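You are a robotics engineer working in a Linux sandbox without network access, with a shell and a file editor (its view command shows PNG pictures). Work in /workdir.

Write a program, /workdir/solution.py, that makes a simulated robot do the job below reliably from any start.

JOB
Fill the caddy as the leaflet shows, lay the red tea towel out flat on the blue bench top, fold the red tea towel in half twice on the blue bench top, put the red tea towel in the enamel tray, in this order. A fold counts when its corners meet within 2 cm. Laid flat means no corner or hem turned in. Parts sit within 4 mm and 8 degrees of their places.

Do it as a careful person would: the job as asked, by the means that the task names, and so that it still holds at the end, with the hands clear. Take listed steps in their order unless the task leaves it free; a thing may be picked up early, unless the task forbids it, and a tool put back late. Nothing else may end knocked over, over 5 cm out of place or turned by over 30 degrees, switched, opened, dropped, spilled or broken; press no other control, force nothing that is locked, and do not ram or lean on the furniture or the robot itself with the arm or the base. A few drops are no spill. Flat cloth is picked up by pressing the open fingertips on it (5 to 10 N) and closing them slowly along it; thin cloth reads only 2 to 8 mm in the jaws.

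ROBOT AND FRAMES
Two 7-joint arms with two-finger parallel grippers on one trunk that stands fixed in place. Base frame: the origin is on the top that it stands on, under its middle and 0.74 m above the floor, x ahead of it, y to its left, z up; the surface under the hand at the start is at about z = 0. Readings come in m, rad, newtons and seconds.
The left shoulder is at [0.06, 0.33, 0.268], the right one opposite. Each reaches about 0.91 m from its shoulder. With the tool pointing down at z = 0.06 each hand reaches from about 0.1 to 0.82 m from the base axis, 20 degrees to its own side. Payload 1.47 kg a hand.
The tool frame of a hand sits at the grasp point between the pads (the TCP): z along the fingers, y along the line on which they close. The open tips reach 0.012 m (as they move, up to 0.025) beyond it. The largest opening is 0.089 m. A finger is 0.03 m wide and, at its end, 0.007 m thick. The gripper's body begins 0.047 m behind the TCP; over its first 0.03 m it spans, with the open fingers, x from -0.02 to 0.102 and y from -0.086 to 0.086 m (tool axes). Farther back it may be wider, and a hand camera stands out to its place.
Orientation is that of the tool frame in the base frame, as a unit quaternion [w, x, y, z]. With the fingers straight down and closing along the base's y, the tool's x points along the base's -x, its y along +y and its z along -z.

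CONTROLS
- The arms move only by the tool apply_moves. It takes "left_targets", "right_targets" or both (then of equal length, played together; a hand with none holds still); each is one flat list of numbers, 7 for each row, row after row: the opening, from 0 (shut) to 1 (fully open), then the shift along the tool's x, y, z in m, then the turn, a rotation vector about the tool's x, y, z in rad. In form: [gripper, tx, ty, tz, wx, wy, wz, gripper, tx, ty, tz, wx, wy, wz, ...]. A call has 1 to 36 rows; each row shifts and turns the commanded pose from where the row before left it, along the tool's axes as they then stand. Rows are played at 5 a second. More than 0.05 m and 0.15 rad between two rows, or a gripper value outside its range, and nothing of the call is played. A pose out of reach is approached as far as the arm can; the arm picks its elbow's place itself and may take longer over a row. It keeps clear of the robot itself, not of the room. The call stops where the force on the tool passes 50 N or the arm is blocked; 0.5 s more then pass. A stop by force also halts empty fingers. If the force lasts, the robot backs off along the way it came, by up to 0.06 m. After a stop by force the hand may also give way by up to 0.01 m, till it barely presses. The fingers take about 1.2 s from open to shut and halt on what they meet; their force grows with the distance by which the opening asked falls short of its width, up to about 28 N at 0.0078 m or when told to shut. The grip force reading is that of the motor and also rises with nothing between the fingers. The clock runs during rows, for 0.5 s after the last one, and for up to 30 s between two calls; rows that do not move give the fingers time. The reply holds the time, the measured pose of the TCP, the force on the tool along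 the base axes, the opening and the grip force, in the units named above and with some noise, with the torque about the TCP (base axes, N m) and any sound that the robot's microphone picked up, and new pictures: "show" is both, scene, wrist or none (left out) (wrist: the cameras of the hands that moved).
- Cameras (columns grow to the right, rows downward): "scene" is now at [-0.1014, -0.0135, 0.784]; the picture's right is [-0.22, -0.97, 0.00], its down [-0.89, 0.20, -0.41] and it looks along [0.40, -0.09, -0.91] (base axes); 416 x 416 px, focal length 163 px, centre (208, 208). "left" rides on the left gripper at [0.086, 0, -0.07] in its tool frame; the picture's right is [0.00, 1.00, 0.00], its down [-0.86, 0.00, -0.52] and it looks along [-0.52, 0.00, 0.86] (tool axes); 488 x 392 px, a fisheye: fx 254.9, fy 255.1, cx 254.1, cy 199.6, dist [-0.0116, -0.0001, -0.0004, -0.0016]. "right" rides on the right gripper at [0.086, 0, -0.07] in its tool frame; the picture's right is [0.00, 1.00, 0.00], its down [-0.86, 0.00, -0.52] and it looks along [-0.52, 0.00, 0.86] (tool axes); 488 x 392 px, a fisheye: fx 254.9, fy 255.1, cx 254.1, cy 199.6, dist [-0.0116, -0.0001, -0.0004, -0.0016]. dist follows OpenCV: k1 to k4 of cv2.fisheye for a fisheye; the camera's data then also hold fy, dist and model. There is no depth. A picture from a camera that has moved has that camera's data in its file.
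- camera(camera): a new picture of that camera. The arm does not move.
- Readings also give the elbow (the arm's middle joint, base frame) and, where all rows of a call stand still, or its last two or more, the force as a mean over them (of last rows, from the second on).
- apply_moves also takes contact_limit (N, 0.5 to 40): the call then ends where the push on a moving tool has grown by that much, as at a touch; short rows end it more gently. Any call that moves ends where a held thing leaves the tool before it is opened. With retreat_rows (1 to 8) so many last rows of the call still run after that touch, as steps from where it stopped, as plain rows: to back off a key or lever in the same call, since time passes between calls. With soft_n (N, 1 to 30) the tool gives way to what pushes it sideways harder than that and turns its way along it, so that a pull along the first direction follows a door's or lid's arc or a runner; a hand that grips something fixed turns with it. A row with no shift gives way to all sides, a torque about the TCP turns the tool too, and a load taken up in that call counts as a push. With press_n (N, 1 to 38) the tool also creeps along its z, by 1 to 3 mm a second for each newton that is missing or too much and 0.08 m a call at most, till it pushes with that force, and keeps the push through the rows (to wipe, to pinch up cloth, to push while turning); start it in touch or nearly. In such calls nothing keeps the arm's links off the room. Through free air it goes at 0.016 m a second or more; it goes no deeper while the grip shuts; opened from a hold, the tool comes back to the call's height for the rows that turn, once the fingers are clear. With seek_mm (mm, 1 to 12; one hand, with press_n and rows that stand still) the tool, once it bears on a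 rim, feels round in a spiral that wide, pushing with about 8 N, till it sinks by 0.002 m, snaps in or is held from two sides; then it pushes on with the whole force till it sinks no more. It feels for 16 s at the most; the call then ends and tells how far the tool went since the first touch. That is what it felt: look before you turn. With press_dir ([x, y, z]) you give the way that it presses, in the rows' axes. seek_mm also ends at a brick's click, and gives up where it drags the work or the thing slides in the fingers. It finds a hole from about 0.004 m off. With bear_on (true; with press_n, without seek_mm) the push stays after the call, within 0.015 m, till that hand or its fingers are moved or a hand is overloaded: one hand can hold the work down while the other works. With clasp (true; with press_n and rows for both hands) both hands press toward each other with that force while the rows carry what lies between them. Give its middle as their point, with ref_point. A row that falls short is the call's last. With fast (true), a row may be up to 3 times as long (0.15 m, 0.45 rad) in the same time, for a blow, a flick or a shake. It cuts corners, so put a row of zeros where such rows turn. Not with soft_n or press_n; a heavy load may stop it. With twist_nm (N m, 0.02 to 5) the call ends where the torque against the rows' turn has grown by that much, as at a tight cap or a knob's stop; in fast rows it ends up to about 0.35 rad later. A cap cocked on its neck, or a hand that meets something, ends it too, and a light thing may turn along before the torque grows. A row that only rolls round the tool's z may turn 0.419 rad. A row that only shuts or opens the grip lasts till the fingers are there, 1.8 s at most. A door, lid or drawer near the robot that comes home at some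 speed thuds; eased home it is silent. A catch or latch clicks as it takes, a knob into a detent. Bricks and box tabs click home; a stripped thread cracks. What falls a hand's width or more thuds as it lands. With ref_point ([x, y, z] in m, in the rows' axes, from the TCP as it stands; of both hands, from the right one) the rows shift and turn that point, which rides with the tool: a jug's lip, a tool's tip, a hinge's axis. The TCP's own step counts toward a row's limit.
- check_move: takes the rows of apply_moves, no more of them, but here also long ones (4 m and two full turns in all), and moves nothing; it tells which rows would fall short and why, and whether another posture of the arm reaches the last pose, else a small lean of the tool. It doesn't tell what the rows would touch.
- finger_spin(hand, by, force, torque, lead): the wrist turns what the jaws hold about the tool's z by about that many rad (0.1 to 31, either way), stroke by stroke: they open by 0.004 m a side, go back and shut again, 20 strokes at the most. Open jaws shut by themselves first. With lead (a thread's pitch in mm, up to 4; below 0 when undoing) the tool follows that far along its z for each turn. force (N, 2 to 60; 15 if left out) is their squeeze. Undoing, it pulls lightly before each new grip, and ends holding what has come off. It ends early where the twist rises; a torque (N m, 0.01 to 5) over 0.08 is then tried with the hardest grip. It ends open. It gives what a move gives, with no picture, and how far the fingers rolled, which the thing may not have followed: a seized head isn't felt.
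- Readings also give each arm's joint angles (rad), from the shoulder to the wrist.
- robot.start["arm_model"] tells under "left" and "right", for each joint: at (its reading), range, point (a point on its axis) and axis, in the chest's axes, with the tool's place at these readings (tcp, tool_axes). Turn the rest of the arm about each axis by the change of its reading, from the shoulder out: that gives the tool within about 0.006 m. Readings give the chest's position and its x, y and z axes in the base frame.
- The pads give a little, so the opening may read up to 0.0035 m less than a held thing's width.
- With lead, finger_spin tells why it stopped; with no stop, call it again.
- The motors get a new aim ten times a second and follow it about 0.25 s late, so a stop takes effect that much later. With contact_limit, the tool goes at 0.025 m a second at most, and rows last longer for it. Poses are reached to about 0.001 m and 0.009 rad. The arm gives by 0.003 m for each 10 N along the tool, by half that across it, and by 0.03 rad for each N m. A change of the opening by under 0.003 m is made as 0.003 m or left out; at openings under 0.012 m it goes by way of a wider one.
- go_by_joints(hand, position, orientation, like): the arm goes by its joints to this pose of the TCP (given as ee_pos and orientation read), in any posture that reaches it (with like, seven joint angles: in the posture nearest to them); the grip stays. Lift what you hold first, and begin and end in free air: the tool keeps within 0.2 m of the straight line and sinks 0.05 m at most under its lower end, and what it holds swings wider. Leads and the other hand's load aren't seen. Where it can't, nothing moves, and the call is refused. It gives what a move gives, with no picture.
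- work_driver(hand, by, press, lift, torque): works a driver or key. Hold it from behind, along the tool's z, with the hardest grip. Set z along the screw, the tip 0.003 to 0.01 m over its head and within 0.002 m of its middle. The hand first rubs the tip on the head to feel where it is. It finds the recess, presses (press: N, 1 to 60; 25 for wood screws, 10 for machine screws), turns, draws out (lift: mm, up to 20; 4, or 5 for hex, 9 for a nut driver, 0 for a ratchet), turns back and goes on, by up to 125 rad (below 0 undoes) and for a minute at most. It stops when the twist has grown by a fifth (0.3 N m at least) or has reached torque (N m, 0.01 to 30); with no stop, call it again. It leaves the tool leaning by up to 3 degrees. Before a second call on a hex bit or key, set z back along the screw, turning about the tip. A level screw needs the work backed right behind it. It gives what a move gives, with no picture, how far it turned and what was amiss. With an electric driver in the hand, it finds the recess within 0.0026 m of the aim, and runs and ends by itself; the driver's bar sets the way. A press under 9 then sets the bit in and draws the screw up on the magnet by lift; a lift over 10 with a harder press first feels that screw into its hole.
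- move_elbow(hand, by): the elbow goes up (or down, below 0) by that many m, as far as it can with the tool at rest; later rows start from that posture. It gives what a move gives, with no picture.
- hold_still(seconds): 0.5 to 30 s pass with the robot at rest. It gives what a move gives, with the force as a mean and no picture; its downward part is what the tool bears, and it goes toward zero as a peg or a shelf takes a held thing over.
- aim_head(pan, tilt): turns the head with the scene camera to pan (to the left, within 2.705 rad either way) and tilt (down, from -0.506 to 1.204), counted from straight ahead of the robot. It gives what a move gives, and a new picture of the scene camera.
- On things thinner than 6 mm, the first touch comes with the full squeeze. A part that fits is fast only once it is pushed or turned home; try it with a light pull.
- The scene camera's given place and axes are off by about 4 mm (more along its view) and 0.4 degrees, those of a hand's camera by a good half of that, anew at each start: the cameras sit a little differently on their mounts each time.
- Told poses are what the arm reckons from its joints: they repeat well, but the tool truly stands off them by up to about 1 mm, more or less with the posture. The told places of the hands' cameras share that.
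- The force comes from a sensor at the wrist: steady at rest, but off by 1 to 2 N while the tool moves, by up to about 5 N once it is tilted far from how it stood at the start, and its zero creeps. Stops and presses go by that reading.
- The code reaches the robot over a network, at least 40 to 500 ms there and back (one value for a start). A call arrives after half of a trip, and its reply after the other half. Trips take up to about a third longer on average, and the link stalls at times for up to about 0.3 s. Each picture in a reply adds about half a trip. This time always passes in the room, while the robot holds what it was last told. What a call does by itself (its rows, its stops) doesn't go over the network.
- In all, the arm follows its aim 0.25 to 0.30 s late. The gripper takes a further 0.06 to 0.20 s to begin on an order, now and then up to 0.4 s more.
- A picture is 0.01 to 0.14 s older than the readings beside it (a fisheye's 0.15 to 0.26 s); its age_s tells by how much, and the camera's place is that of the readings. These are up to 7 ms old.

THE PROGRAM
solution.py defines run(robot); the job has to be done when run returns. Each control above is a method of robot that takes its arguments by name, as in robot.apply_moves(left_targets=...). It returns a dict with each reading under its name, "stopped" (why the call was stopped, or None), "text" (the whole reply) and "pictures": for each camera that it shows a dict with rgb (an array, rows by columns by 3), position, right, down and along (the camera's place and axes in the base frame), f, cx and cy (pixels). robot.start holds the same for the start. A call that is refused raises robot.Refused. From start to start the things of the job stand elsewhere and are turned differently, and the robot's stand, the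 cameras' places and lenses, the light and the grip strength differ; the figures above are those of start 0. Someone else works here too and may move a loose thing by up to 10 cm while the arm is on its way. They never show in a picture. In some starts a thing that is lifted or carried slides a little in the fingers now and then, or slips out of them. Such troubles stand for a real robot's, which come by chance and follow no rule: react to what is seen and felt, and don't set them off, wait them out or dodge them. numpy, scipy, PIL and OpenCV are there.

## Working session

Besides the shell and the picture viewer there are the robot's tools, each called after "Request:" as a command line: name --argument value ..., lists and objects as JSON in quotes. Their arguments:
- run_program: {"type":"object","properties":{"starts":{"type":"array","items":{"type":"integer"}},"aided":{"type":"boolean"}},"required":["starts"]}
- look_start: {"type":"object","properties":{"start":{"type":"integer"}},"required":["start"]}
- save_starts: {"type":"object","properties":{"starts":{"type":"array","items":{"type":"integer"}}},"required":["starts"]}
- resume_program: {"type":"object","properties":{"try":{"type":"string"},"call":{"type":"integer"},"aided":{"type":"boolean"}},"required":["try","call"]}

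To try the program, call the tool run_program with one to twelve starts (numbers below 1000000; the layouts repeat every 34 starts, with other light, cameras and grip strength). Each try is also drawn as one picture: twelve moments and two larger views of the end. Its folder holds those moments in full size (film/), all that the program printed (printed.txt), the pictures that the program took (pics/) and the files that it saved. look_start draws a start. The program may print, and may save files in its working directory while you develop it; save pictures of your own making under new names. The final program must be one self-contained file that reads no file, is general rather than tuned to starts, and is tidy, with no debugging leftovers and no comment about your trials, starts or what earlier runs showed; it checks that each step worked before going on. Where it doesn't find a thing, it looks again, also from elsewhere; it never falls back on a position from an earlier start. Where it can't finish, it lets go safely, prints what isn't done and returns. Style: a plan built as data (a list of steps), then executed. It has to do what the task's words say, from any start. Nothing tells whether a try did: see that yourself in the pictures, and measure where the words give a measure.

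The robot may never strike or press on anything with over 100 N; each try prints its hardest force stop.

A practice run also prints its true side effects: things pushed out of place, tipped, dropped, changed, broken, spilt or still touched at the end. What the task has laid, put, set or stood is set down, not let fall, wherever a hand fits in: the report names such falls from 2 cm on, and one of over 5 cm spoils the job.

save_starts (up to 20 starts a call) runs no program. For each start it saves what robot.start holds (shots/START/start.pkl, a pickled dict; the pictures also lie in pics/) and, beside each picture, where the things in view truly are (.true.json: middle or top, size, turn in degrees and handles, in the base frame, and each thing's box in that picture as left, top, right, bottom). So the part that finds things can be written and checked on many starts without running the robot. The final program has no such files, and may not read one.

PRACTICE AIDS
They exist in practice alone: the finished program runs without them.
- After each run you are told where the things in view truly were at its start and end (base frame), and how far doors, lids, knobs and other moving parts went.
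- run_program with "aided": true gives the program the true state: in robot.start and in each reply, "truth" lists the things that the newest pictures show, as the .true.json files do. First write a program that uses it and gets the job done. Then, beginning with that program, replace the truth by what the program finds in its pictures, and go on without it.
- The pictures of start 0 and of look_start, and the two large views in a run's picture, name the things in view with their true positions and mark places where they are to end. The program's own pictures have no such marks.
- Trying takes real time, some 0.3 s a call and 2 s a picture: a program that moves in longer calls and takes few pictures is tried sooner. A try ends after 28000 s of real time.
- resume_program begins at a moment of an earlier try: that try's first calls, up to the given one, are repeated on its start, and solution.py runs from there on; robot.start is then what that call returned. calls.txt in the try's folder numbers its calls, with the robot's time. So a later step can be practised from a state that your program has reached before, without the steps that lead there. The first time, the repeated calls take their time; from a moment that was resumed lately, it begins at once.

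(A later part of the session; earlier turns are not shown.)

```bash
cd /workdir && cat dev/src/35_fill.py dev/src/90_main.py dev/src/99_debug.py
```

```text
# ---------------------------------------------------------------- filling the caddy

CARRY_Z = 0.148     # height of a carried part's bottom: over the bottles in the caddy
APPROACH_Z = 0.21   # height from which the hand comes down on a part
RETREAT = 0.045     # how far the fingers draw back from a part that they have let go
LOOKOUTS = [[((0.33, -0.72, 0.33), -90), ((0.42, -0.63, 0.27), 0), ((0.33, -0.56, 0.33), 90)],
            [((0.36, -0.5, 0.3), 30), ((0.44, -0.74, 0.3), -40), ((0.32, -0.8, 0.3), -120)]]


class NoRoom(Failed):
    """Other things leave the hand no room."""


def hand_points(width):
    """Points on the outside of a hand and its wrist, in the tool frame."""
    half, tip = width / 2, tip_reach(width)
    finger = [(half, tip), (half + 0.007, tip), (half + 0.009, 0), (half + 0.017, -0.015), (half + 0.028, -0.03),
              (half + 0.042, -0.047), (half + 0.042, -0.075), (half + 0.015, -0.047)]
    points = [(x, side * y, z) for y, z in finger for side in (-1, 1) for x in (-0.016, 0, 0.016)]
    points += [(x, y, z) for x in (-0.02, 0.04, 0.06, 0.08, 0.102) for y in (-0.03, -0.01, 0.01, 0.03)
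               for z in (-0.047, -0.075)]
    points += [(*point, z) for point in circle((0, 0), 0.052, 16) for z in (-0.08, -0.14, -0.2)]
    return np.array(points)


def clearance(pose, balls):
    """Least distance from a hand to things given as balls, one (x, y, z, radius) in each row."""
    points = pose.point + hand_points(pose.width) @ pose.axes.T
    return (cdist(points, balls[:, :3]) - balls[:, 3]).min()


def balls_of(part, found):
    kind = part.kind
    chain = [(z, kind.radius) for z in np.linspace(0.008, kind.side - 0.006, 8)]
    chain += [(0.1, 0.016), (0.115, 0.008), (0.125, 0.006)] * (kind is BOTTLE)
    return np.array([vec(found.foot + z * found.axis, radius) for z, radius in chain])


class Filling:
    """Puts the parts in the caddy with the right hand, and keeps what is known of where things are."""

    def __init__(self, rig):
        self.rig, self.arm = rig, rig.arms[RIGHT]
        self.caddy = self.sheet = None
        self.views, self.loose, self.placed = [], {}, []

    def empty(self):
        return [part for part in LEAFLET if part not in self.placed]

    def seated(self, part):
        return Found(vec(hole_of(part, self.caddy), CADDY_FLOOR), UP, 1)

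    def obstacles(self, but=None):
        """All that stands on this end of the bench, as balls."""
        things = {**self.loose, **{part: self.seated(part) for part in self.placed}}
        block = self.caddy[:2] + turned(grid(np.linspace(-0.047, 0.047, 7), np.linspace(-0.081, 0.081, 11)), self.caddy[2])
        z, y = grid(np.arange(0, SHEET_TOP, 0.015), np.linspace(-1, 1, 29) * (SHEET_WIDTH / 2 - 0.01)).reshape(-1, 2).T
        sheet = at_height(self.sheet[:2] + turned(np.stack([-SHEET_SLOPE * z - 0.012, y], 1), self.sheet[2]), z)
        return np.vstack([at_height(at_height(block.reshape(-1, 2), 0.018), 0.018), at_height(sheet, 0.014),
                          *(balls_of(part, found) for part, found in things.items() if part is not but)])

    def is_free(self, places):
        """For places on the bench, whether a loose part could be there."""
        x, y = turned(places - self.sheet[:2], -self.sheet[2]).T
        clear = (x > 0.012) | (np.abs(y) > SHEET_WIDTH / 2 + 0.02)
        clear &= (np.abs(turned(places - self.caddy[:2], -self.caddy[2])) > CADDY_SIZE / 2).any(1)
        return clear & (np.linalg.norm(places - self.arm.base, axis=1) > 0.1)

    def look_round(self, lookouts):
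        rig, views = self.rig, []
        rig.rise([RIGHT], 0.38 if rig.pose(RIGHT).point[0] < 0.12 else 0.3)
        for point, yaw in lookouts:
            (rig.swing if rig.holds(RIGHT) else rig.travel)(RIGHT, Pose(vec(point), down(rad(yaw))))
            views.append(rig.look(RIGHT))
        return views

    def find_caddy(self, views):
        caddy = match_caddy(views, self.caddy)
        if self.caddy is None:
            self.rig.mount[RIGHT] = calibrate_camera(views, caddy)
        caddy = fit_caddy(views, self.empty(), caddy)
        if caddy is None:
            raise Failed("the caddy's holes are not in sight")
        self.caddy = caddy

    def survey(self):
        """Find the caddy, the leaflet and the loose parts; where one is not plain to see, look from more sides."""
        self.views, self.loose = [], {}
        for lookouts in LOOKOUTS:
            self.views += self.look_round(lookouts)
            try:
                self.find_caddy(self.views)
            except Failed:
                continue
            self.sheet = find_sheet(self.views)
            finds = find_parts(self.views, self.empty(), self.is_free)
            for part, found in finds.items(): log("FOUND", part.name, found.foot, found.axis, "%.2f" % found.score, error(part, found))
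            self.loose = {part: found for part, found in finds.items() if found.score > 0.33}
            if all(found.score > PLAIN and found.axis[2] for found in finds.values()):
                return

    def roomy(self, part, options):
        """Of (pose, dislike) pairs, the poses that the hand can come down to clear of the other things, best first."""
        balls, options = self.obstacles(but=part), list(options)
        rooms = [min(clearance(raised(pose, z), balls) for z in (0, 0.03, 0.06)) for pose, _ in options]
        ranked = sorted(zip(rooms, options), key=lambda pair: pair[1][1] - min(pair[0], 0.016))
        return [pose for room, (pose, _) in ranked if room > 0.001]

    def carrying(self, part, start, goal):
        """The poses by which a held part goes from one pose to over another, above all that stands between."""
        start, goal = (at_level(pose, CARRY_Z + part.kind.grip_z)._replace(width=None) for pose in (start, goal))
        upright = goal._replace(axes=down(yaw_of(goal.axes), max(0, lean_of(goal.axes))))
        return [start, *self.arm.way_round(start, upright), goal]

    def can_carry(self, part, grasp, goal=None):
        """Whether the arm can come down to a grasp, lift the part, bring it to a goal and leave it there."""
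        way = self.carrying(part, grasp, goal or grasp)
        if goal:
            way += [raised(goal, -0.01), *self.arm.way_up(Pose(goal.point - RETREAT * goal.axes[:, 2], goal.axes))]
        return self.arm.room_along([at_level(grasp, APPROACH_Z), grasp, *way], margin=0.08) > 0

    def hole_yaw(self, part):
        """Where the hand's camera points as a part goes in: the fingers then pass beside no bottle."""
        return wrap(self.caddy[2] - rad(90) * (part.kind is BOTTLE))

    def look_closer(self, part):
        """How far a part is from where it was thought to be, by one more view from near by."""
        view, found = self.rig.look(RIGHT), self.loose[part]
        near = at_height(grid(*[np.arange(-0.021, 0.022, 0.003)] * 2).reshape(-1, 2), 0)
        scores = likeness([view], part, found.foot + near, found.axis)
        here = scores[np.linalg.norm(near, axis=1) < 0.0035].max()
        log("STILL %.2f %.2f" % (here, scores.max()), error(part, found))
        if here < max(0.2, 0.65 * scores.max()):
            raise Failed(f"the {part.name} is not where it was")
        log("   ", error(part, fit_part([*self.views, view], part, found)))
        return fit_part([*self.views, view], part, found).foot - found.foot

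    def take(self, part, grasp):
        """Come down on a part from above, see that it is still there, and shut the jaws on it."""
        rig = self.rig
        rig.travel(RIGHT, at_level(grasp, APPROACH_Z))
        rig.move({RIGHT: [raised(grasp, max(0.06, 0.14 - grasp.point[2]))]})
        if rig.move({RIGHT: [grasp._replace(point=grasp.point + self.look_closer(part))]}, step=0.02, contact_limit=6):
            raise Failed(f"something is in the way of the {part.name}")
        rig.shift([RIGHT], 0, width=0.0)
        if abs(rig.read(RIGHT, "gripper_width") - 2 * part.kind.radius + 0.001) > 0.004:
            rig.shift([RIGHT], 0, width=grasp.width)
            raise Failed(f"the jaws missed the {part.name}")

    def release(self, part):
        self.rig.shift([RIGHT], 0, width=2 * part.kind.radius + 0.012)
        self.rig.shift([RIGHT], -RETREAT * self.rig.pose(RIGHT).axes[:, 2])
        self.rig.withdraw(RIGHT)

    def set_down(self, part, pose):
        """Carry a held part to a pose on the bench, lower it till it touches and let go."""
        rig = self.rig
        rig.rise([RIGHT], CARRY_Z + part.kind.grip_z, step=0.025)
        rig.move({RIGHT: self.carrying(part, rig.pose(RIGHT), pose)[1:]}, step=0.03, turn=0.12)
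        if not rig.rise([RIGHT], pose.point[2] + 0.007, step=0.01, contact_limit=3):
            rig.rise([RIGHT], pose.point[2] - 0.01, step=0.002, contact_limit=3)
        self.release(part)

    def handle(self, part, grasp, place):
        """Take a part and place it; if that fails with the part still held, put it back."""
        self.take(part, grasp)
        try:
            place()
        except Failed:
            if self.rig.holds(RIGHT):
                self.set_down(part, grasp)
            raise

    def in_hole(self, part, held):
        """The pose with a part in its hole and at the bench's level, given the tool's axes as it holds the part."""
        return Pose(vec(hole_of(part, self.caddy), part.kind.grip_z), spin((self.hole_yaw(part) - yaw_of(held)) * UP) @ held)

    def grasps(self, part):
        """Grasps near a part's top, from above; where it lies, with the camera on that side."""
        (foot, axis, _), kind = self.loose[part], part.kind
        width = 2 * kind.radius + 0.02
        if axis[2]:
            return self.roomy(part, [(Pose(foot + kind.grip_z * UP, down(yaw, lean), width),
                                      0.001 * abs(yaw - self.hole_yaw(part)) + 0.015 * lean)
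                                     for lean in rad([0, 10, 18, 25]) for yaw in rad(np.arange(-150, 121, 15))])
        return self.roomy(part, [(Pose(vec((foot + (kind.grip_z - 0.008 + 0.012 * lean) * axis)[:2], 0.026 + 0.012 * lean),
                                       down(heading(axis) + skew, lean), width), 0.03 * abs(skew) - 0.015 * lean)
                                 for lean in rad([25, 15, 5]) for skew in rad([0, -12, 12])])

    def free_spots(self, part, room):
        """Spots of bare bench within easy reach that have some room about them, with how much they have."""
        bench = Plan(self.views, lambda view: view.like(BENCH), ((0.2, 0.52), (-0.9, -0.38)), 0, step=0.006)
        spots = bench.places[::5, ::5][cv2.blur(bench.value, (9, 9))[::5, ::5] > 0.85]
        balls = self.obstacles(but=part)
        rooms = (cdist(spots, balls[:, :2]) - balls[:, 3]).min(1)
        return [(spot, gap) for spot, gap in zip(spots, rooms) if gap > room and length(spot - self.arm.base) < 0.6]

    def relocate(self, part, grasps, goals):
        """Move a part by the first grasp and goal that the arm can manage; goals gives (pose, dislike) pairs for a grasp."""
        for grasp in islice(filter(partial(self.can_carry, part), grasps), 4):
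            for goal in self.roomy(part, goals(grasp))[:60]:
                if self.can_carry(part, grasp, goal):
                    log("pose", grasp.point, "yaw %.0f lean %.0f" % (np.degrees(yaw_of(grasp.axes)), np.degrees(lean_of(grasp.axes))), "to", goal.point, "yaw %.0f" % np.degrees(yaw_of(goal.axes)))
                    return self.handle(part, grasp, lambda: self.set_down(part, goal))
        raise NoRoom(f"there is no room for the hand at the {part.name}")

    def stand_elsewhere(self, part, away_from=None):
        """Stand a part, upright or lying, on a free spot of the bench."""
        (foot, axis, _), base, balls = self.loose[part], self.arm.base, self.obstacles(but=part)
        spots = [spot for spot, _ in self.free_spots(part, 0.045) if away_from is None or length(spot - away_from) > 0.16]

        def goals(grasp):
            upright = spin(np.cross(vec(ray(yaw_of(grasp.axes)), 0), UP) * (0 if axis[2] else np.pi / 2))
            for spot, skew in product(spots, rad([0, -35, 35, -70, 70])):
                turn = spin((heading(spot - base) + skew - yaw_of(grasp.axes)) * UP) @ upright
                pose = Pose(vec(spot, 0) + turn @ (grasp.point - foot), turn @ grasp.axes, grasp.width)
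                wrist = pose.point - 0.27 * pose.axes[:, 2]
                if cdist([wrist], balls[:, :3]).min() > 0.17 and length(wrist[:2] - base) > 0.24:
                    yield pose, 0.002 * abs(skew) - 0.03 * min(wrist[1], -0.35)

        self.relocate(part, self.grasps(part), goals)

    def lay_elsewhere(self, part):
        """Take a lying part by its middle and lay it on a roomy spot, with its top away from the arm's base."""
        axis, kind = self.loose[part].axis, part.kind
        middle, spots = vec(middle_of(part, self.loose[part]), 0.027), self.free_spots(part, kind.height / 2 + 0.01)
        grasps = self.roomy(part, [(Pose(middle + along * axis + 0.012 * abs(lean) * UP, down(heading(axis) + half, lean),
                                         2 * kind.radius + 0.02), 0.015 * abs(lean) + 0.1 * abs(along))
                                   for half, lean, along in product((0, np.pi), rad([0, -15, 15, -30]), (0, -0.015, 0.015))])

        def goals(grasp):
            for (spot, room), skew in product(spots, rad([0, -45, 45, -90, 90])):
                outward = spot - self.arm.base
                turn = spin((heading(outward) + skew - heading(axis)) * UP)
                pose = Pose(vec(spot, middle[2]) + turn @ (grasp.point - middle), turn @ grasp.axes, grasp.width)
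                twist = abs(wrap(yaw_of(pose.axes) - heading(outward)))
                yield pose, 0.003 * twist - 0.1 * room + 0.1 * abs(length(outward) - 0.35)

        self.relocate(part, grasps, goals)

    def make_room(self, part):
        """Move a standing part that is next to this one out of the way, or else move this one."""
        foot, axis, _ = self.loose[part]
        here = Pose(foot + part.kind.grip_z * axis, down(heading(axis)), 0.06)
        rooms = {other: clearance(here, balls_of(other, found))
                 for other, found in self.loose.items() if other is not part and found.axis[2]}
        for other in sorted(rooms, key=rooms.get):
            with suppress(NoRoom):
                if rooms[other] < 0.04:
                    return self.stand_elsewhere(other, away_from=here.point[:2])
        return self.stand_elsewhere(part, away_from=here.point[:2]) if axis[2] else self.lay_elsewhere(part)

    def over_hole(self, part):
        """Carry a part to over its hole, wherever the caddy now is; gives the pose with the part at the bench's level."""
        rig, held = self.rig, self.rig.pose(RIGHT).axes
        rig.rise([RIGHT], CARRY_Z + part.kind.grip_z, step=0.025)
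        for lookouts in [*LOOKOUTS, None]:
            rig.swing(RIGHT, raised(self.in_hole(part, held), CARRY_Z), step=0.03)
            caddy = fit_caddy([rig.look(RIGHT)], self.empty(), self.caddy)
            log("OVER", None if caddy is None else np.round(1000 * (hole_of(part, caddy) - hole_of(part, self.caddy)), 1))
            if caddy is not None:
                self.caddy = caddy
                return self.in_hole(part, held)
            if lookouts:
                self.find_caddy(self.look_round(lookouts))
        raise Failed("the caddy's holes are not in sight")

    def insert(self, part):
        """Lower a held part into its hole, feeling for the hole if it meets the rim."""
        rig, goal = self.rig, self.over_hole(part)
        rig.move({RIGHT: [raised(goal, CADDY_TOP + 0.018)]}, step=0.03)
        for seek, sunk in ((4, 0.01), (9, 0.005), (None, 0.005)):      # a part that has slid in the jaws seems to sink less
            rig.rise([RIGHT], goal.point[2] - 0.006, step=0.01, contact_limit=4)
            log("DEPTH %.4f" % (rig.pose(RIGHT).point[2] - part.kind.grip_z), seek)
            if rig.pose(RIGHT).point[2] - part.kind.grip_z < CADDY_TOP - sunk:
                return
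            if seek:
                rig.move({RIGHT: [rig.pose(RIGHT)]}, rest=3, press_n=9, seek_mm=seek, press_dir=(-UP @ goal.axes).tolist())
                rig.shift([RIGHT], 0.002 * UP)
        raise Failed(f"the {part.name} does not go into its hole")

    def stands_in_hole(self, part):
        view = self.rig.look(RIGHT)
        top = at_height(circle(hole_of(part, self.caddy), 0.008, 8), CADDY_FLOOR + part.kind.side + 0.004)
        log("SEATED %.2f" % view.at(view.like(top_colour(part)), top)[0].mean(), error(part, self.seated(part)))
        return view.at(view.like(top_colour(part)), top)[0].mean() > 0.2

    def try_to_put(self, part):
        """Put a part in its hole and give True, or else do what must be done first."""
        if part not in self.loose:
            self.survey()
        if part not in self.loose:
            raise Failed(f"the {part.name} is not in sight")
        if not self.loose[part].axis[2]:
            with suppress(NoRoom):
                return self.stand_elsewhere(part)
        for grasp in self.grasps(part):
            if self.loose[part].axis[2] and self.can_carry(part, grasp, self.in_hole(part, grasp.axes)):
                log("pose", grasp.point, "yaw %.0f lean %.0f" % (np.degrees(yaw_of(grasp.axes)), np.degrees(lean_of(grasp.axes))))
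                self.handle(part, grasp, lambda: self.insert(part))
                self.release(part)
                return self.stands_in_hole(part)
        return self.make_room(part)

    def put(self, part):
        trouble = Failed(f"the {part.name} is not seen in its hole")
        for _ in range(8):
            try:
                TAG[0] = part.name
                if self.try_to_put(part):
                    self.placed.append(part)
                    del self.loose[part]
                    return
            except Failed as failure:
                log("TROUBLE", failure)
                trouble = failure
                self.rig.let_go([RIGHT])
            self.loose = {}
        raise trouble


# ---------------------------------------------------------------- the job

Step = namedtuple("Step", "goal action before_retry", defaults=[None])


def plan(rig):
    """The job's steps. Each one checks its own result; one that may be tried again tells what must come first."""
    filling = Filling(rig)
    folding = Folding(rig, filling)
    return [
        Step("take the left hand out of the way", folding.park),
        *(Step(f"put the {part.name} in the caddy", partial(filling.put, part)) for part in LEAFLET),
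        Step("lay the towel out flat", folding.lay_flat, folding.park),
        Step("fold the towel in half", folding.fold_lengthwise, folding.lay_flat),
        Step("turn the folded towel to the bench's edge", folding.turn_strip),
        Step("fold the towel in half again", folding.fold_across, folding.hang_over_edge),
        Step("turn the towel's hems to the bench's edge", folding.turn_stack),
        Step("put the towel in the tray", folding.put_in_tray, folding.hang_over_edge),
    ]


def execute(rig, step):
    for retries in (2, 1, 0):
        try:
            TAG[0] = step.goal; log("STEP", step.goal, "call", rig.robot.n)
            return step.action()
        except Failed as failure:
            if not (retries and step.before_retry):
                raise
            print(f"Trying again to {step.goal}: {failure}.")
            log("RETRY", failure)
            rig.let_go(HANDS)
            step.before_retry()


def run(robot):
    rig = Rig(robot)
    RIG[0] = rig
    steps = plan(rig)
    for index, step in enumerate(steps):
        try:
            execute(rig, step)
        except (Failed, robot.Refused) as failure:
            log("FAILED", traceback.format_exc())
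            with suppress(Failed, robot.Refused):
                rig.let_go(HANDS)
            print(f"Stopped: {failure}. Not done: {'; '.join(rest.goal for rest in steps[index:])}.")
            return
    print("The caddy is filled, and the towel lies folded in the tray.")


# ======== development only
import pickle, traceback, time
np.set_printoptions(precision=4, suppress=True, linewidth=200)
LOG = open('log.txt', 'w', buffering=1)
def log(*a): print(*a, file=LOG)
TRUTH = {}
SHOTS = []
class Spy:
    def __init__(s, robot):
        s.r = robot; s.start = robot.start; s.Refused = robot.Refused; s.n = 0; s.last = robot.start
        TRUTH.update({t['name']: t for t in robot.start.get('truth', [])})
    def __getattr__(s, name):
        def call(**kw):
            try: r = getattr(s.r, name)(**kw)
            except s.Refused as e:
                log('  >> REFUSED', name, e); raise
            s.n += 1
            TRUTH.update({t['name']: t for t in r.get('truth', [])})
            if name == 'camera':
                SHOTS.append(dict(mount=RIG[0].mount.get(kw['camera']) if RIG[0] else None, n=s.n, cam=kw['camera'], truth=dict(TRUTH), seen=[t['name'] for t in r.get('truth', [])], tag=TAG[0],
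                                  state={k: v for k, v in s.last.items() if k.startswith(('left_', 'right_'))}))
                log('  #%d pic %d %s' % (s.n, len(SHOTS) - 1, kw['camera']))
                pickle.dump(SHOTS, open('shots.pkl', 'wb'))
            else:
                s.last = r
                for l in r['text'].split('\n'):
                    if not l.startswith(('left_', 'right_', 'clock', 'chest', 'head', 'left joints', 'right joints', 'hardest', 'stops so')): log('  >>', l)
                for h in HANDS:
                    if kw.get('hand') == h or h + '_targets' in kw:
                        log('  #%d' % s.n, name[:5], h[0], r[h + '_ee_pos'], 'F', r[h + '_ft_force'], 'w', r[h + '_gripper_width'], r[h + '_finger_force'], 't', r['clock'], 'elb', np.round(r[h + '_elbow'], 2))
            return r
        return call
TAG = ['']
def error(part, found):
    t = TRUTH.get(part.name)
    if not t or found is None: return ''
    return 'err %s tilt %s' % (np.round(1000 * (found.foot + found.axis * part.kind.height / 2 - t['centre']), 1), t.get('tilt'))
def dev_fill(rig):
    rig.travel(LEFT, Pose(vec(0.35, 0.25, 0.3), down(0)))
    f = Filling(rig)
    for part in LEAFLET: f.put(part)
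    return f

def dev_topple(rig, which):
    rig.travel(LEFT, Pose(vec(0.35, 0.25, 0.3), down(0)))
    f = Filling(rig)
    for i, part in enumerate(LEAFLET):
        if i in which:
            f.survey()
            point = f.loose[part].foot + part.kind.grip_z * UP
            g = f.roomy(part, [(Pose(point, down(yaw, rad(22)), 0.06), 0.001 * abs(yaw - 2 * np.sin(100 * point[0]))) for yaw in rad(np.arange(-150, 121, 15))])[0]
            f.take(part, g)
            d = vec(ray(yaw_of(g.axes)), 0); R = spin(np.cross(d, UP) * rad(42))
            foot = f.loose[part].foot + 0.014 * UP + 0.03 * d
            rig.shift([RIGHT], 0.014 * UP)
            rig.move({RIGHT: [Pose(foot + R @ (part.kind.grip_z * UP), R @ g.axes)]})
            rig.shift([RIGHT], 0, width=0.07); rig.rise([RIGHT], 0.2); rig.robot.hold_still(seconds=2)
            f.loose = {}; log("TOPPLED", part.name, -d)
        f.put(part)

RIG = [None]
def tcorn(): return np.array(TRUTH['red tea towel']['own_corners'])
def note(cloth=None, tag=''):
    if 'red tea towel' not in TRUTH: return
    t = TRUTH['red tea towel']; c = tcorn(); d = lambda i, j: int(1000 * length(c[i] - c[j]))
    log("TOWEL", TAG[0], tag, (1000 * c).round().astype(int).tolist(), 'open', t.get('lies_open'), 'top', t['top_z'], 'gaps 01 %d 32 %d | 03 %d 12 %d 02 %d 13 %d' % (d(0, 1), d(3, 2), d(0, 3), d(1, 2), d(0, 2), d(1, 3)))
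    if cloth is not None:
        log("  SEEN", cloth.whole, cloth.box.centre, '%.1f' % np.degrees(cloth.box.angle), cloth.box.size, (1000 * cloth.corners).round().astype(int).tolist())
def error_tray(box):
    t = TRUTH.get('enamel tray')
    return (box.centre, box.angle) if not t else ((1000 * (box.centre - t['centre'][:2])).round(1), np.degrees(box.angle))
def peek(tag, default=None):
    RIG[0].look(RIGHT); note(None, tag)
    if default is not None:
        c = tcorn(); log("  GUESS", default); return (c[0, :2] + c[1, :2]) / 2
def dev_known(rig):
    """a Filling as it is after its job, from pictures"""
    RIG[0] = rig; f = Filling(rig)
    f.views = f.look_round(LOOKOUTS[0]); f.sheet = find_sheet(f.views)
    k = TRUTH['sauce caddy']; f.caddy = vec(k['centre'][:2], rad((k['yaw'] % 180) - 90)); f.placed = list(LEAFLET)
    return f
def dev_towel(rig, f, steps=('lay_flat', 'fold_lengthwise', 'turn_strip', 'fold_across', 'turn_stack', 'put_in_tray'), w=None):
    RIG[0] = rig; w = w or Folding(rig, f)
    for step in steps:
        TAG[0] = step; log("STEP", step, 'call', rig.robot.n); getattr(w, step)()
    return w
def dev_resume(rig, see=None):
    """a Folding as it was in the resumed run"""
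    RIG[0] = rig; f = Filling.__new__(Filling); f.rig = rig; w = Folding(rig, f)
    if 'enamel tray' not in TRUTH or 'sauce caddy' not in TRUTH: rig.robot.camera(camera='scene'); SHOTS.clear()
    here = vec((TRUTH.get('enamel tray') or TRUTH['towel tray'])[ 'centre' if 'enamel tray' in TRUTH else 'top'][:2], TRUTH['sauce caddy']['centre'][:2])
    key, mount, w.edge, yaw = min(KNOWN, key=lambda k: length(here - k[0]))
    rig.mount[RIGHT] = np.array(mount); w.tray = Box(here[:2], rad((yaw + 45) % 90 - 45), TRAY_SIZE)
    k = TRUTH['sauce caddy']; ring = Box(here[2:], rad(k['yaw']), np.array(k['size'][:2])).sides().reshape(-1, 2)
    f.obstacles = lambda *a, **k: at_height(at_height(ring, 0), 0.004)
    log("RESUME", here, w.edge, w.tray.angle); note()
    return w
def dev_toppling(robot, count=1):
    """the whole job, with some parts toppled just before their turn"""
    rng = np.random.default_rng(int(robot.start['pictures']['scene']['rgb'].sum()))
    which = [LEAFLET[i] for i in rng.choice(6, count, replace=False)]; put = Filling.put
    def toppled(f, part):
        rig = f.rig
        if part in which:
            try:
                f.survey()
                point = f.loose[part].foot + part.kind.grip_z * UP; pref = rng.uniform(-2.5, 2)
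                g = next(g for g in f.roomy(part, [(Pose(point, down(yaw, rad(22)), 0.06), 0.003 * abs(yaw - pref)) for yaw in rad(np.arange(-150, 121, 15))]) if f.can_carry(part, g))
                f.take(part, g)
                d = vec(ray(yaw_of(g.axes)), 0); R = spin(np.cross(d, UP) * rad(42))
                foot = f.loose[part].foot + 0.014 * UP + 0.03 * d
                rig.shift([RIGHT], 0.014 * UP)
                rig.move({RIGHT: [Pose(foot + R @ (part.kind.grip_z * UP), R @ g.axes)]})
                rig.shift([RIGHT], 0, width=0.07); rig.rise([RIGHT], 0.2); rig.robot.hold_still(seconds=2)
                log("TOPPLED", part.name, -d)
            except (Failed, StopIteration, KeyError) as e:
                log("NOT TOPPLED", part.name, repr(e)); rig.let_go([RIGHT])
            f.loose = {}
        put(f, part)
    Filling.put = toppled
    main(robot)
```

```bash
cd /workdir && sed -n 330,344p dev/src/10_core.py; sed -n 1,28p dev/src/20_view.py; cat dev/src/40_cloth.py
```

```text
        """Whether shut jaws have something between them; on thin cloth their force reads low."""
        width = self.read(hand, "gripper_width")
        return self.width[hand] == 0 and width > 0.001 and (width < 0.015 or self.read(hand, "finger_force") > 5)

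    def withdraw(self, hand):
        self.move({hand: self.arms[hand].way_up(self.pose(hand))})

    def let_go(self, hands):
        """Lower whatever the hands hold till it rests, open them and lift them clear."""
        holding = [hand for hand in hands if self.holds(hand)]
        if holding:
            self.rise(holding, 0.028, step=0.01, contact_limit=3)
        for hand in hands:
            self.shift([hand], 0, width=min(self.read(hand, "gripper_width") + 0.02, OPEN))
            self.withdraw(hand)


# ---------------------------------------------------------------- pictures

BENCH_COLOUR = vec(95, 135, 170)
Colour = namedtuple("Colour", "middle spread")      # as tones: log red/green, log blue/green, log brightness
BENCH = Colour((-0.31, 0.2, -0.05), (0.06, 0.06, 0.35))


def grid(xs, ys):
    return np.stack(np.meshgrid(xs, ys, indexing="ij"), -1)


def circle(centre, radius, count=24):
    angles = np.arange(count) * 2 * np.pi / count
    return np.asarray(centre) + radius * np.stack([np.cos(angles), np.sin(angles)], -1)


def pick(image, pixels):
    """The values of an image at any array of places."""
    flat = pixels.reshape(-1, 2).astype(np.float32)
    rows = np.resize(flat, (-(-len(flat) // 1024), 1024, 2))
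    values = cv2.remap(image, rows, None, cv2.INTER_LINEAR, borderMode=cv2.BORDER_CONSTANT)
    return values.reshape(-1, *image.shape[2:])[:len(flat)].reshape(*pixels.shape[:-1], *image.shape[2:])


class View:
    """One picture of a hand's camera, with its colours balanced on the bench top.


# ---------------------------------------------------------------- seeing the towel and the tray

TOWEL_SIZE = vec(0.31, 0.45)
TRAY_SIZE, TRAY_TOP, TRAY_LIP = vec(0.3, 0.225), 0.03, 0.004
ENAMEL = Colour((-0.05, -0.04, 0.3), (0.06, 0.06, 0.8))
FAR_LEFT, NEAR_LEFT, NEAR_RIGHT, FAR_RIGHT = range(4)
SIGNS = np.array([(1, 1), (-1, 1), (-1, -1), (1, -1)])
FOLD_HEIGHT = 0.01      # how high the bulge of a loose fold stands over the cloth
Flap = namedtuple("Flap", "depth corner outward")


class Box(namedtuple("Box", "centre angle size")):
    """A rectangle on the bench."""

    def at(self, local):
        return self.centre + turned(local, self.angle)

    def corners(self, inset=0.0):
        return self.at(SIGNS * (self.size / 2 - inset))

    def sides(self, count=40):
        return np.linspace(self.corners(), np.roll(self.corners(), -1, 0), count, axis=1)

    def nearest(self, point, inset):
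        return self.at(np.clip(turned(point - self.centre, -self.angle), inset - self.size / 2, self.size / 2 - inset))

    def outside(self, points):
        """How far points lie outside the rectangle; below 0 within."""
        return (np.abs(turned(points - self.centre, -self.angle)) - self.size / 2).max(-1)


def disc(radius, step):
    return cv2.getStructuringElement(cv2.MORPH_ELLIPSE, (2 * round(radius / step) + 1,) * 2)


class Cloth:
    """The towel's outline in some views, the box that its straight sides lie on, and its outermost corners."""

    def __init__(self, views, z=0.003):
        plan = Plan(views, lambda view: view.tone[..., 0].copy(), ((0.05, 0.68), (-0.75, 0.32)), z, step=0.001)
        red = cv2.morphologyEx(np.uint8(plan.value > 0.45), cv2.MORPH_CLOSE, disc(0.009, plan.step))
        _, labels, sizes, _ = cv2.connectedComponentsWithStats(red)
        if sizes[1:, 4].max(initial=0) * plan.step ** 2 < 0.01:
            raise Failed("the towel is not in sight")
        red = np.uint8(labels == 1 + sizes[1:, 4].argmax())
        mask = red | cv2.dilate(red, np.ones((17, 17))) & (plan.value > 0.02) & (plan.seen > 0.5)
        columns, rows = max(cv2.findContours(mask, cv2.RETR_EXTERNAL, cv2.CHAIN_APPROX_NONE)[0], key=len)[:, 0].T
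        self.outline = plan.places[rows, columns]
        eye = views[0].eye
        self.raised_outline = self.outline + (eye[:2] - self.outline) * FOLD_HEIGHT / eye[2]
        self.whole = cv2.erode(plan.seen, disc(0.002, plan.step))[rows, columns].min() > 0.5
        self.box = max(map(self.box_at, rad(np.arange(-45, 45, 0.5))), key=lambda box: np.exp(
            -np.abs(box.outside(self.outline)) / 0.004).sum())
        self.corners = self.outermost(turned(SIGNS, self.box.angle))

    def outermost(self, directions):
        return self.outline[(self.outline @ np.transpose(directions)).argmax(0)]

    def corner(self, index):
        """A corner that lies flat, measured on the two hems beside it."""
        inward = turned(self.corners[index] - self.outline, -self.box.angle) * SIGNS[index]
        beside = (np.abs(inward[:, ::-1] - 0.018) < 0.013) & (inward < 0.015)
        offset = [np.median(inward[hem, axis]) if hem.any() else 0 for axis, hem in enumerate(beside.T)]
        return self.corners[index] - turned(offset * SIGNS[index], self.box.angle)

    def hem(self, start, way, width):
        """Where a band of some width, going one way from a point on the towel, crosses its outline."""
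        out, aside = turned(self.outline - start, -heading(way)).T
        crossing = out[(np.abs(aside) < width / 2) & (out > 0)]
        if not len(crossing):
            raise Failed("the towel is out of shape")
        return start + way * np.median(crossing)

    def end(self, sign):
        """The middle of the towel's far (1) or near (-1) end."""
        return self.hem(self.box.centre, sign * ray(self.box.angle), 0.08)

    def box_at(self, angle):
        low, high = np.percentile(turned(self.outline, -angle), (1, 99), axis=0)
        return Box(turned((low + high) / 2, angle), angle, high - low)

    def opened(self):
        """The box that the towel would cover if it were opened where it lies; a diagonal of full length tells it best."""
        diagonals = self.corners[:2] - self.corners[2:]
        index = np.linalg.norm(diagonals, axis=1).argmax()
        if length(diagonals[index]) < length(TOWEL_SIZE) - 0.02:
            return self.box._replace(size=TOWEL_SIZE)
        return Box(self.corners[index] - diagonals[index] / 2,
                   wrap(heading(diagonals[index]) - heading(SIGNS[index] * TOWEL_SIZE)), TOWEL_SIZE)

    def flap(self, index):
        """A corner that is turned in, mirrored over the fold that cuts it off the outline."""
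        corner, angle = self.opened().corners()[index], self.opened().angle
        for _ in range(3):
            gaps = np.linalg.norm(self.outline - corner, axis=1)
            if gaps.min() < 0.07:       # a small flap is measured against the hems beside it
                near = self.outline[gaps < 3.2 * gaps.min() + 0.02]
                corner = turned((turned(near, -angle) * SIGNS[index]).max(0) * SIGNS[index], angle)
        normals = turned(SIGNS[index] * ray(rad(np.arange(10, 81))).reshape(2, -1).T, angle)
        depths = ((corner - self.raised_outline) @ normals.T).min(0)
        return Flap(depths.max(), corner, normals[depths.argmax()])


def corner_below(view, expected, outward):
    """Where a corner of the lower layer lies, seen past the edge that a hand holds."""
    corner = Cloth([view]).outermost(outward)
    log("BELOW", expected, corner); note()
    return corner if length(corner - expected) < 0.05 else expected


def find_tray(views):
    plan = Plan(views, lambda view: view.like(ENAMEL), ((0.1, 0.7), (-0.3, 0.4)), TRAY_TOP - 0.003)
    pose, score = plan.match(lambda local: (np.abs(local) < TRAY_SIZE / 2 + TRAY_LIP).all(-1), TRAY_SIZE,
                             rad(np.arange(-30, 31)))
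    log("TRAY score %.2f" % score)
    if score < 0.3:
        raise Failed("the tray is not in sight")
    return Box(pose[:2], pose[2], TRAY_SIZE)


def find_bench_edge(views, y):
    """The x at which the bench top ends, ahead of the robot and about this y."""
    plan = Plan(views, lambda view: view.tone[..., 0] - view.tone[..., 1], ((0.45, 0.7), (y - 0.1, y + 0.1)), 0, step=0.001)
    blue = ((plan.value < -0.25) & (plan.seen > 0.5)).mean(1) > 0.15
    if not blue.any() or plan.seen[np.flatnonzero(blue)[-1] + 1:][:5].sum() == 0:
        raise Failed("the edge of the bench is not in sight")
    return plan.places[blue, 0, 0].max()
```

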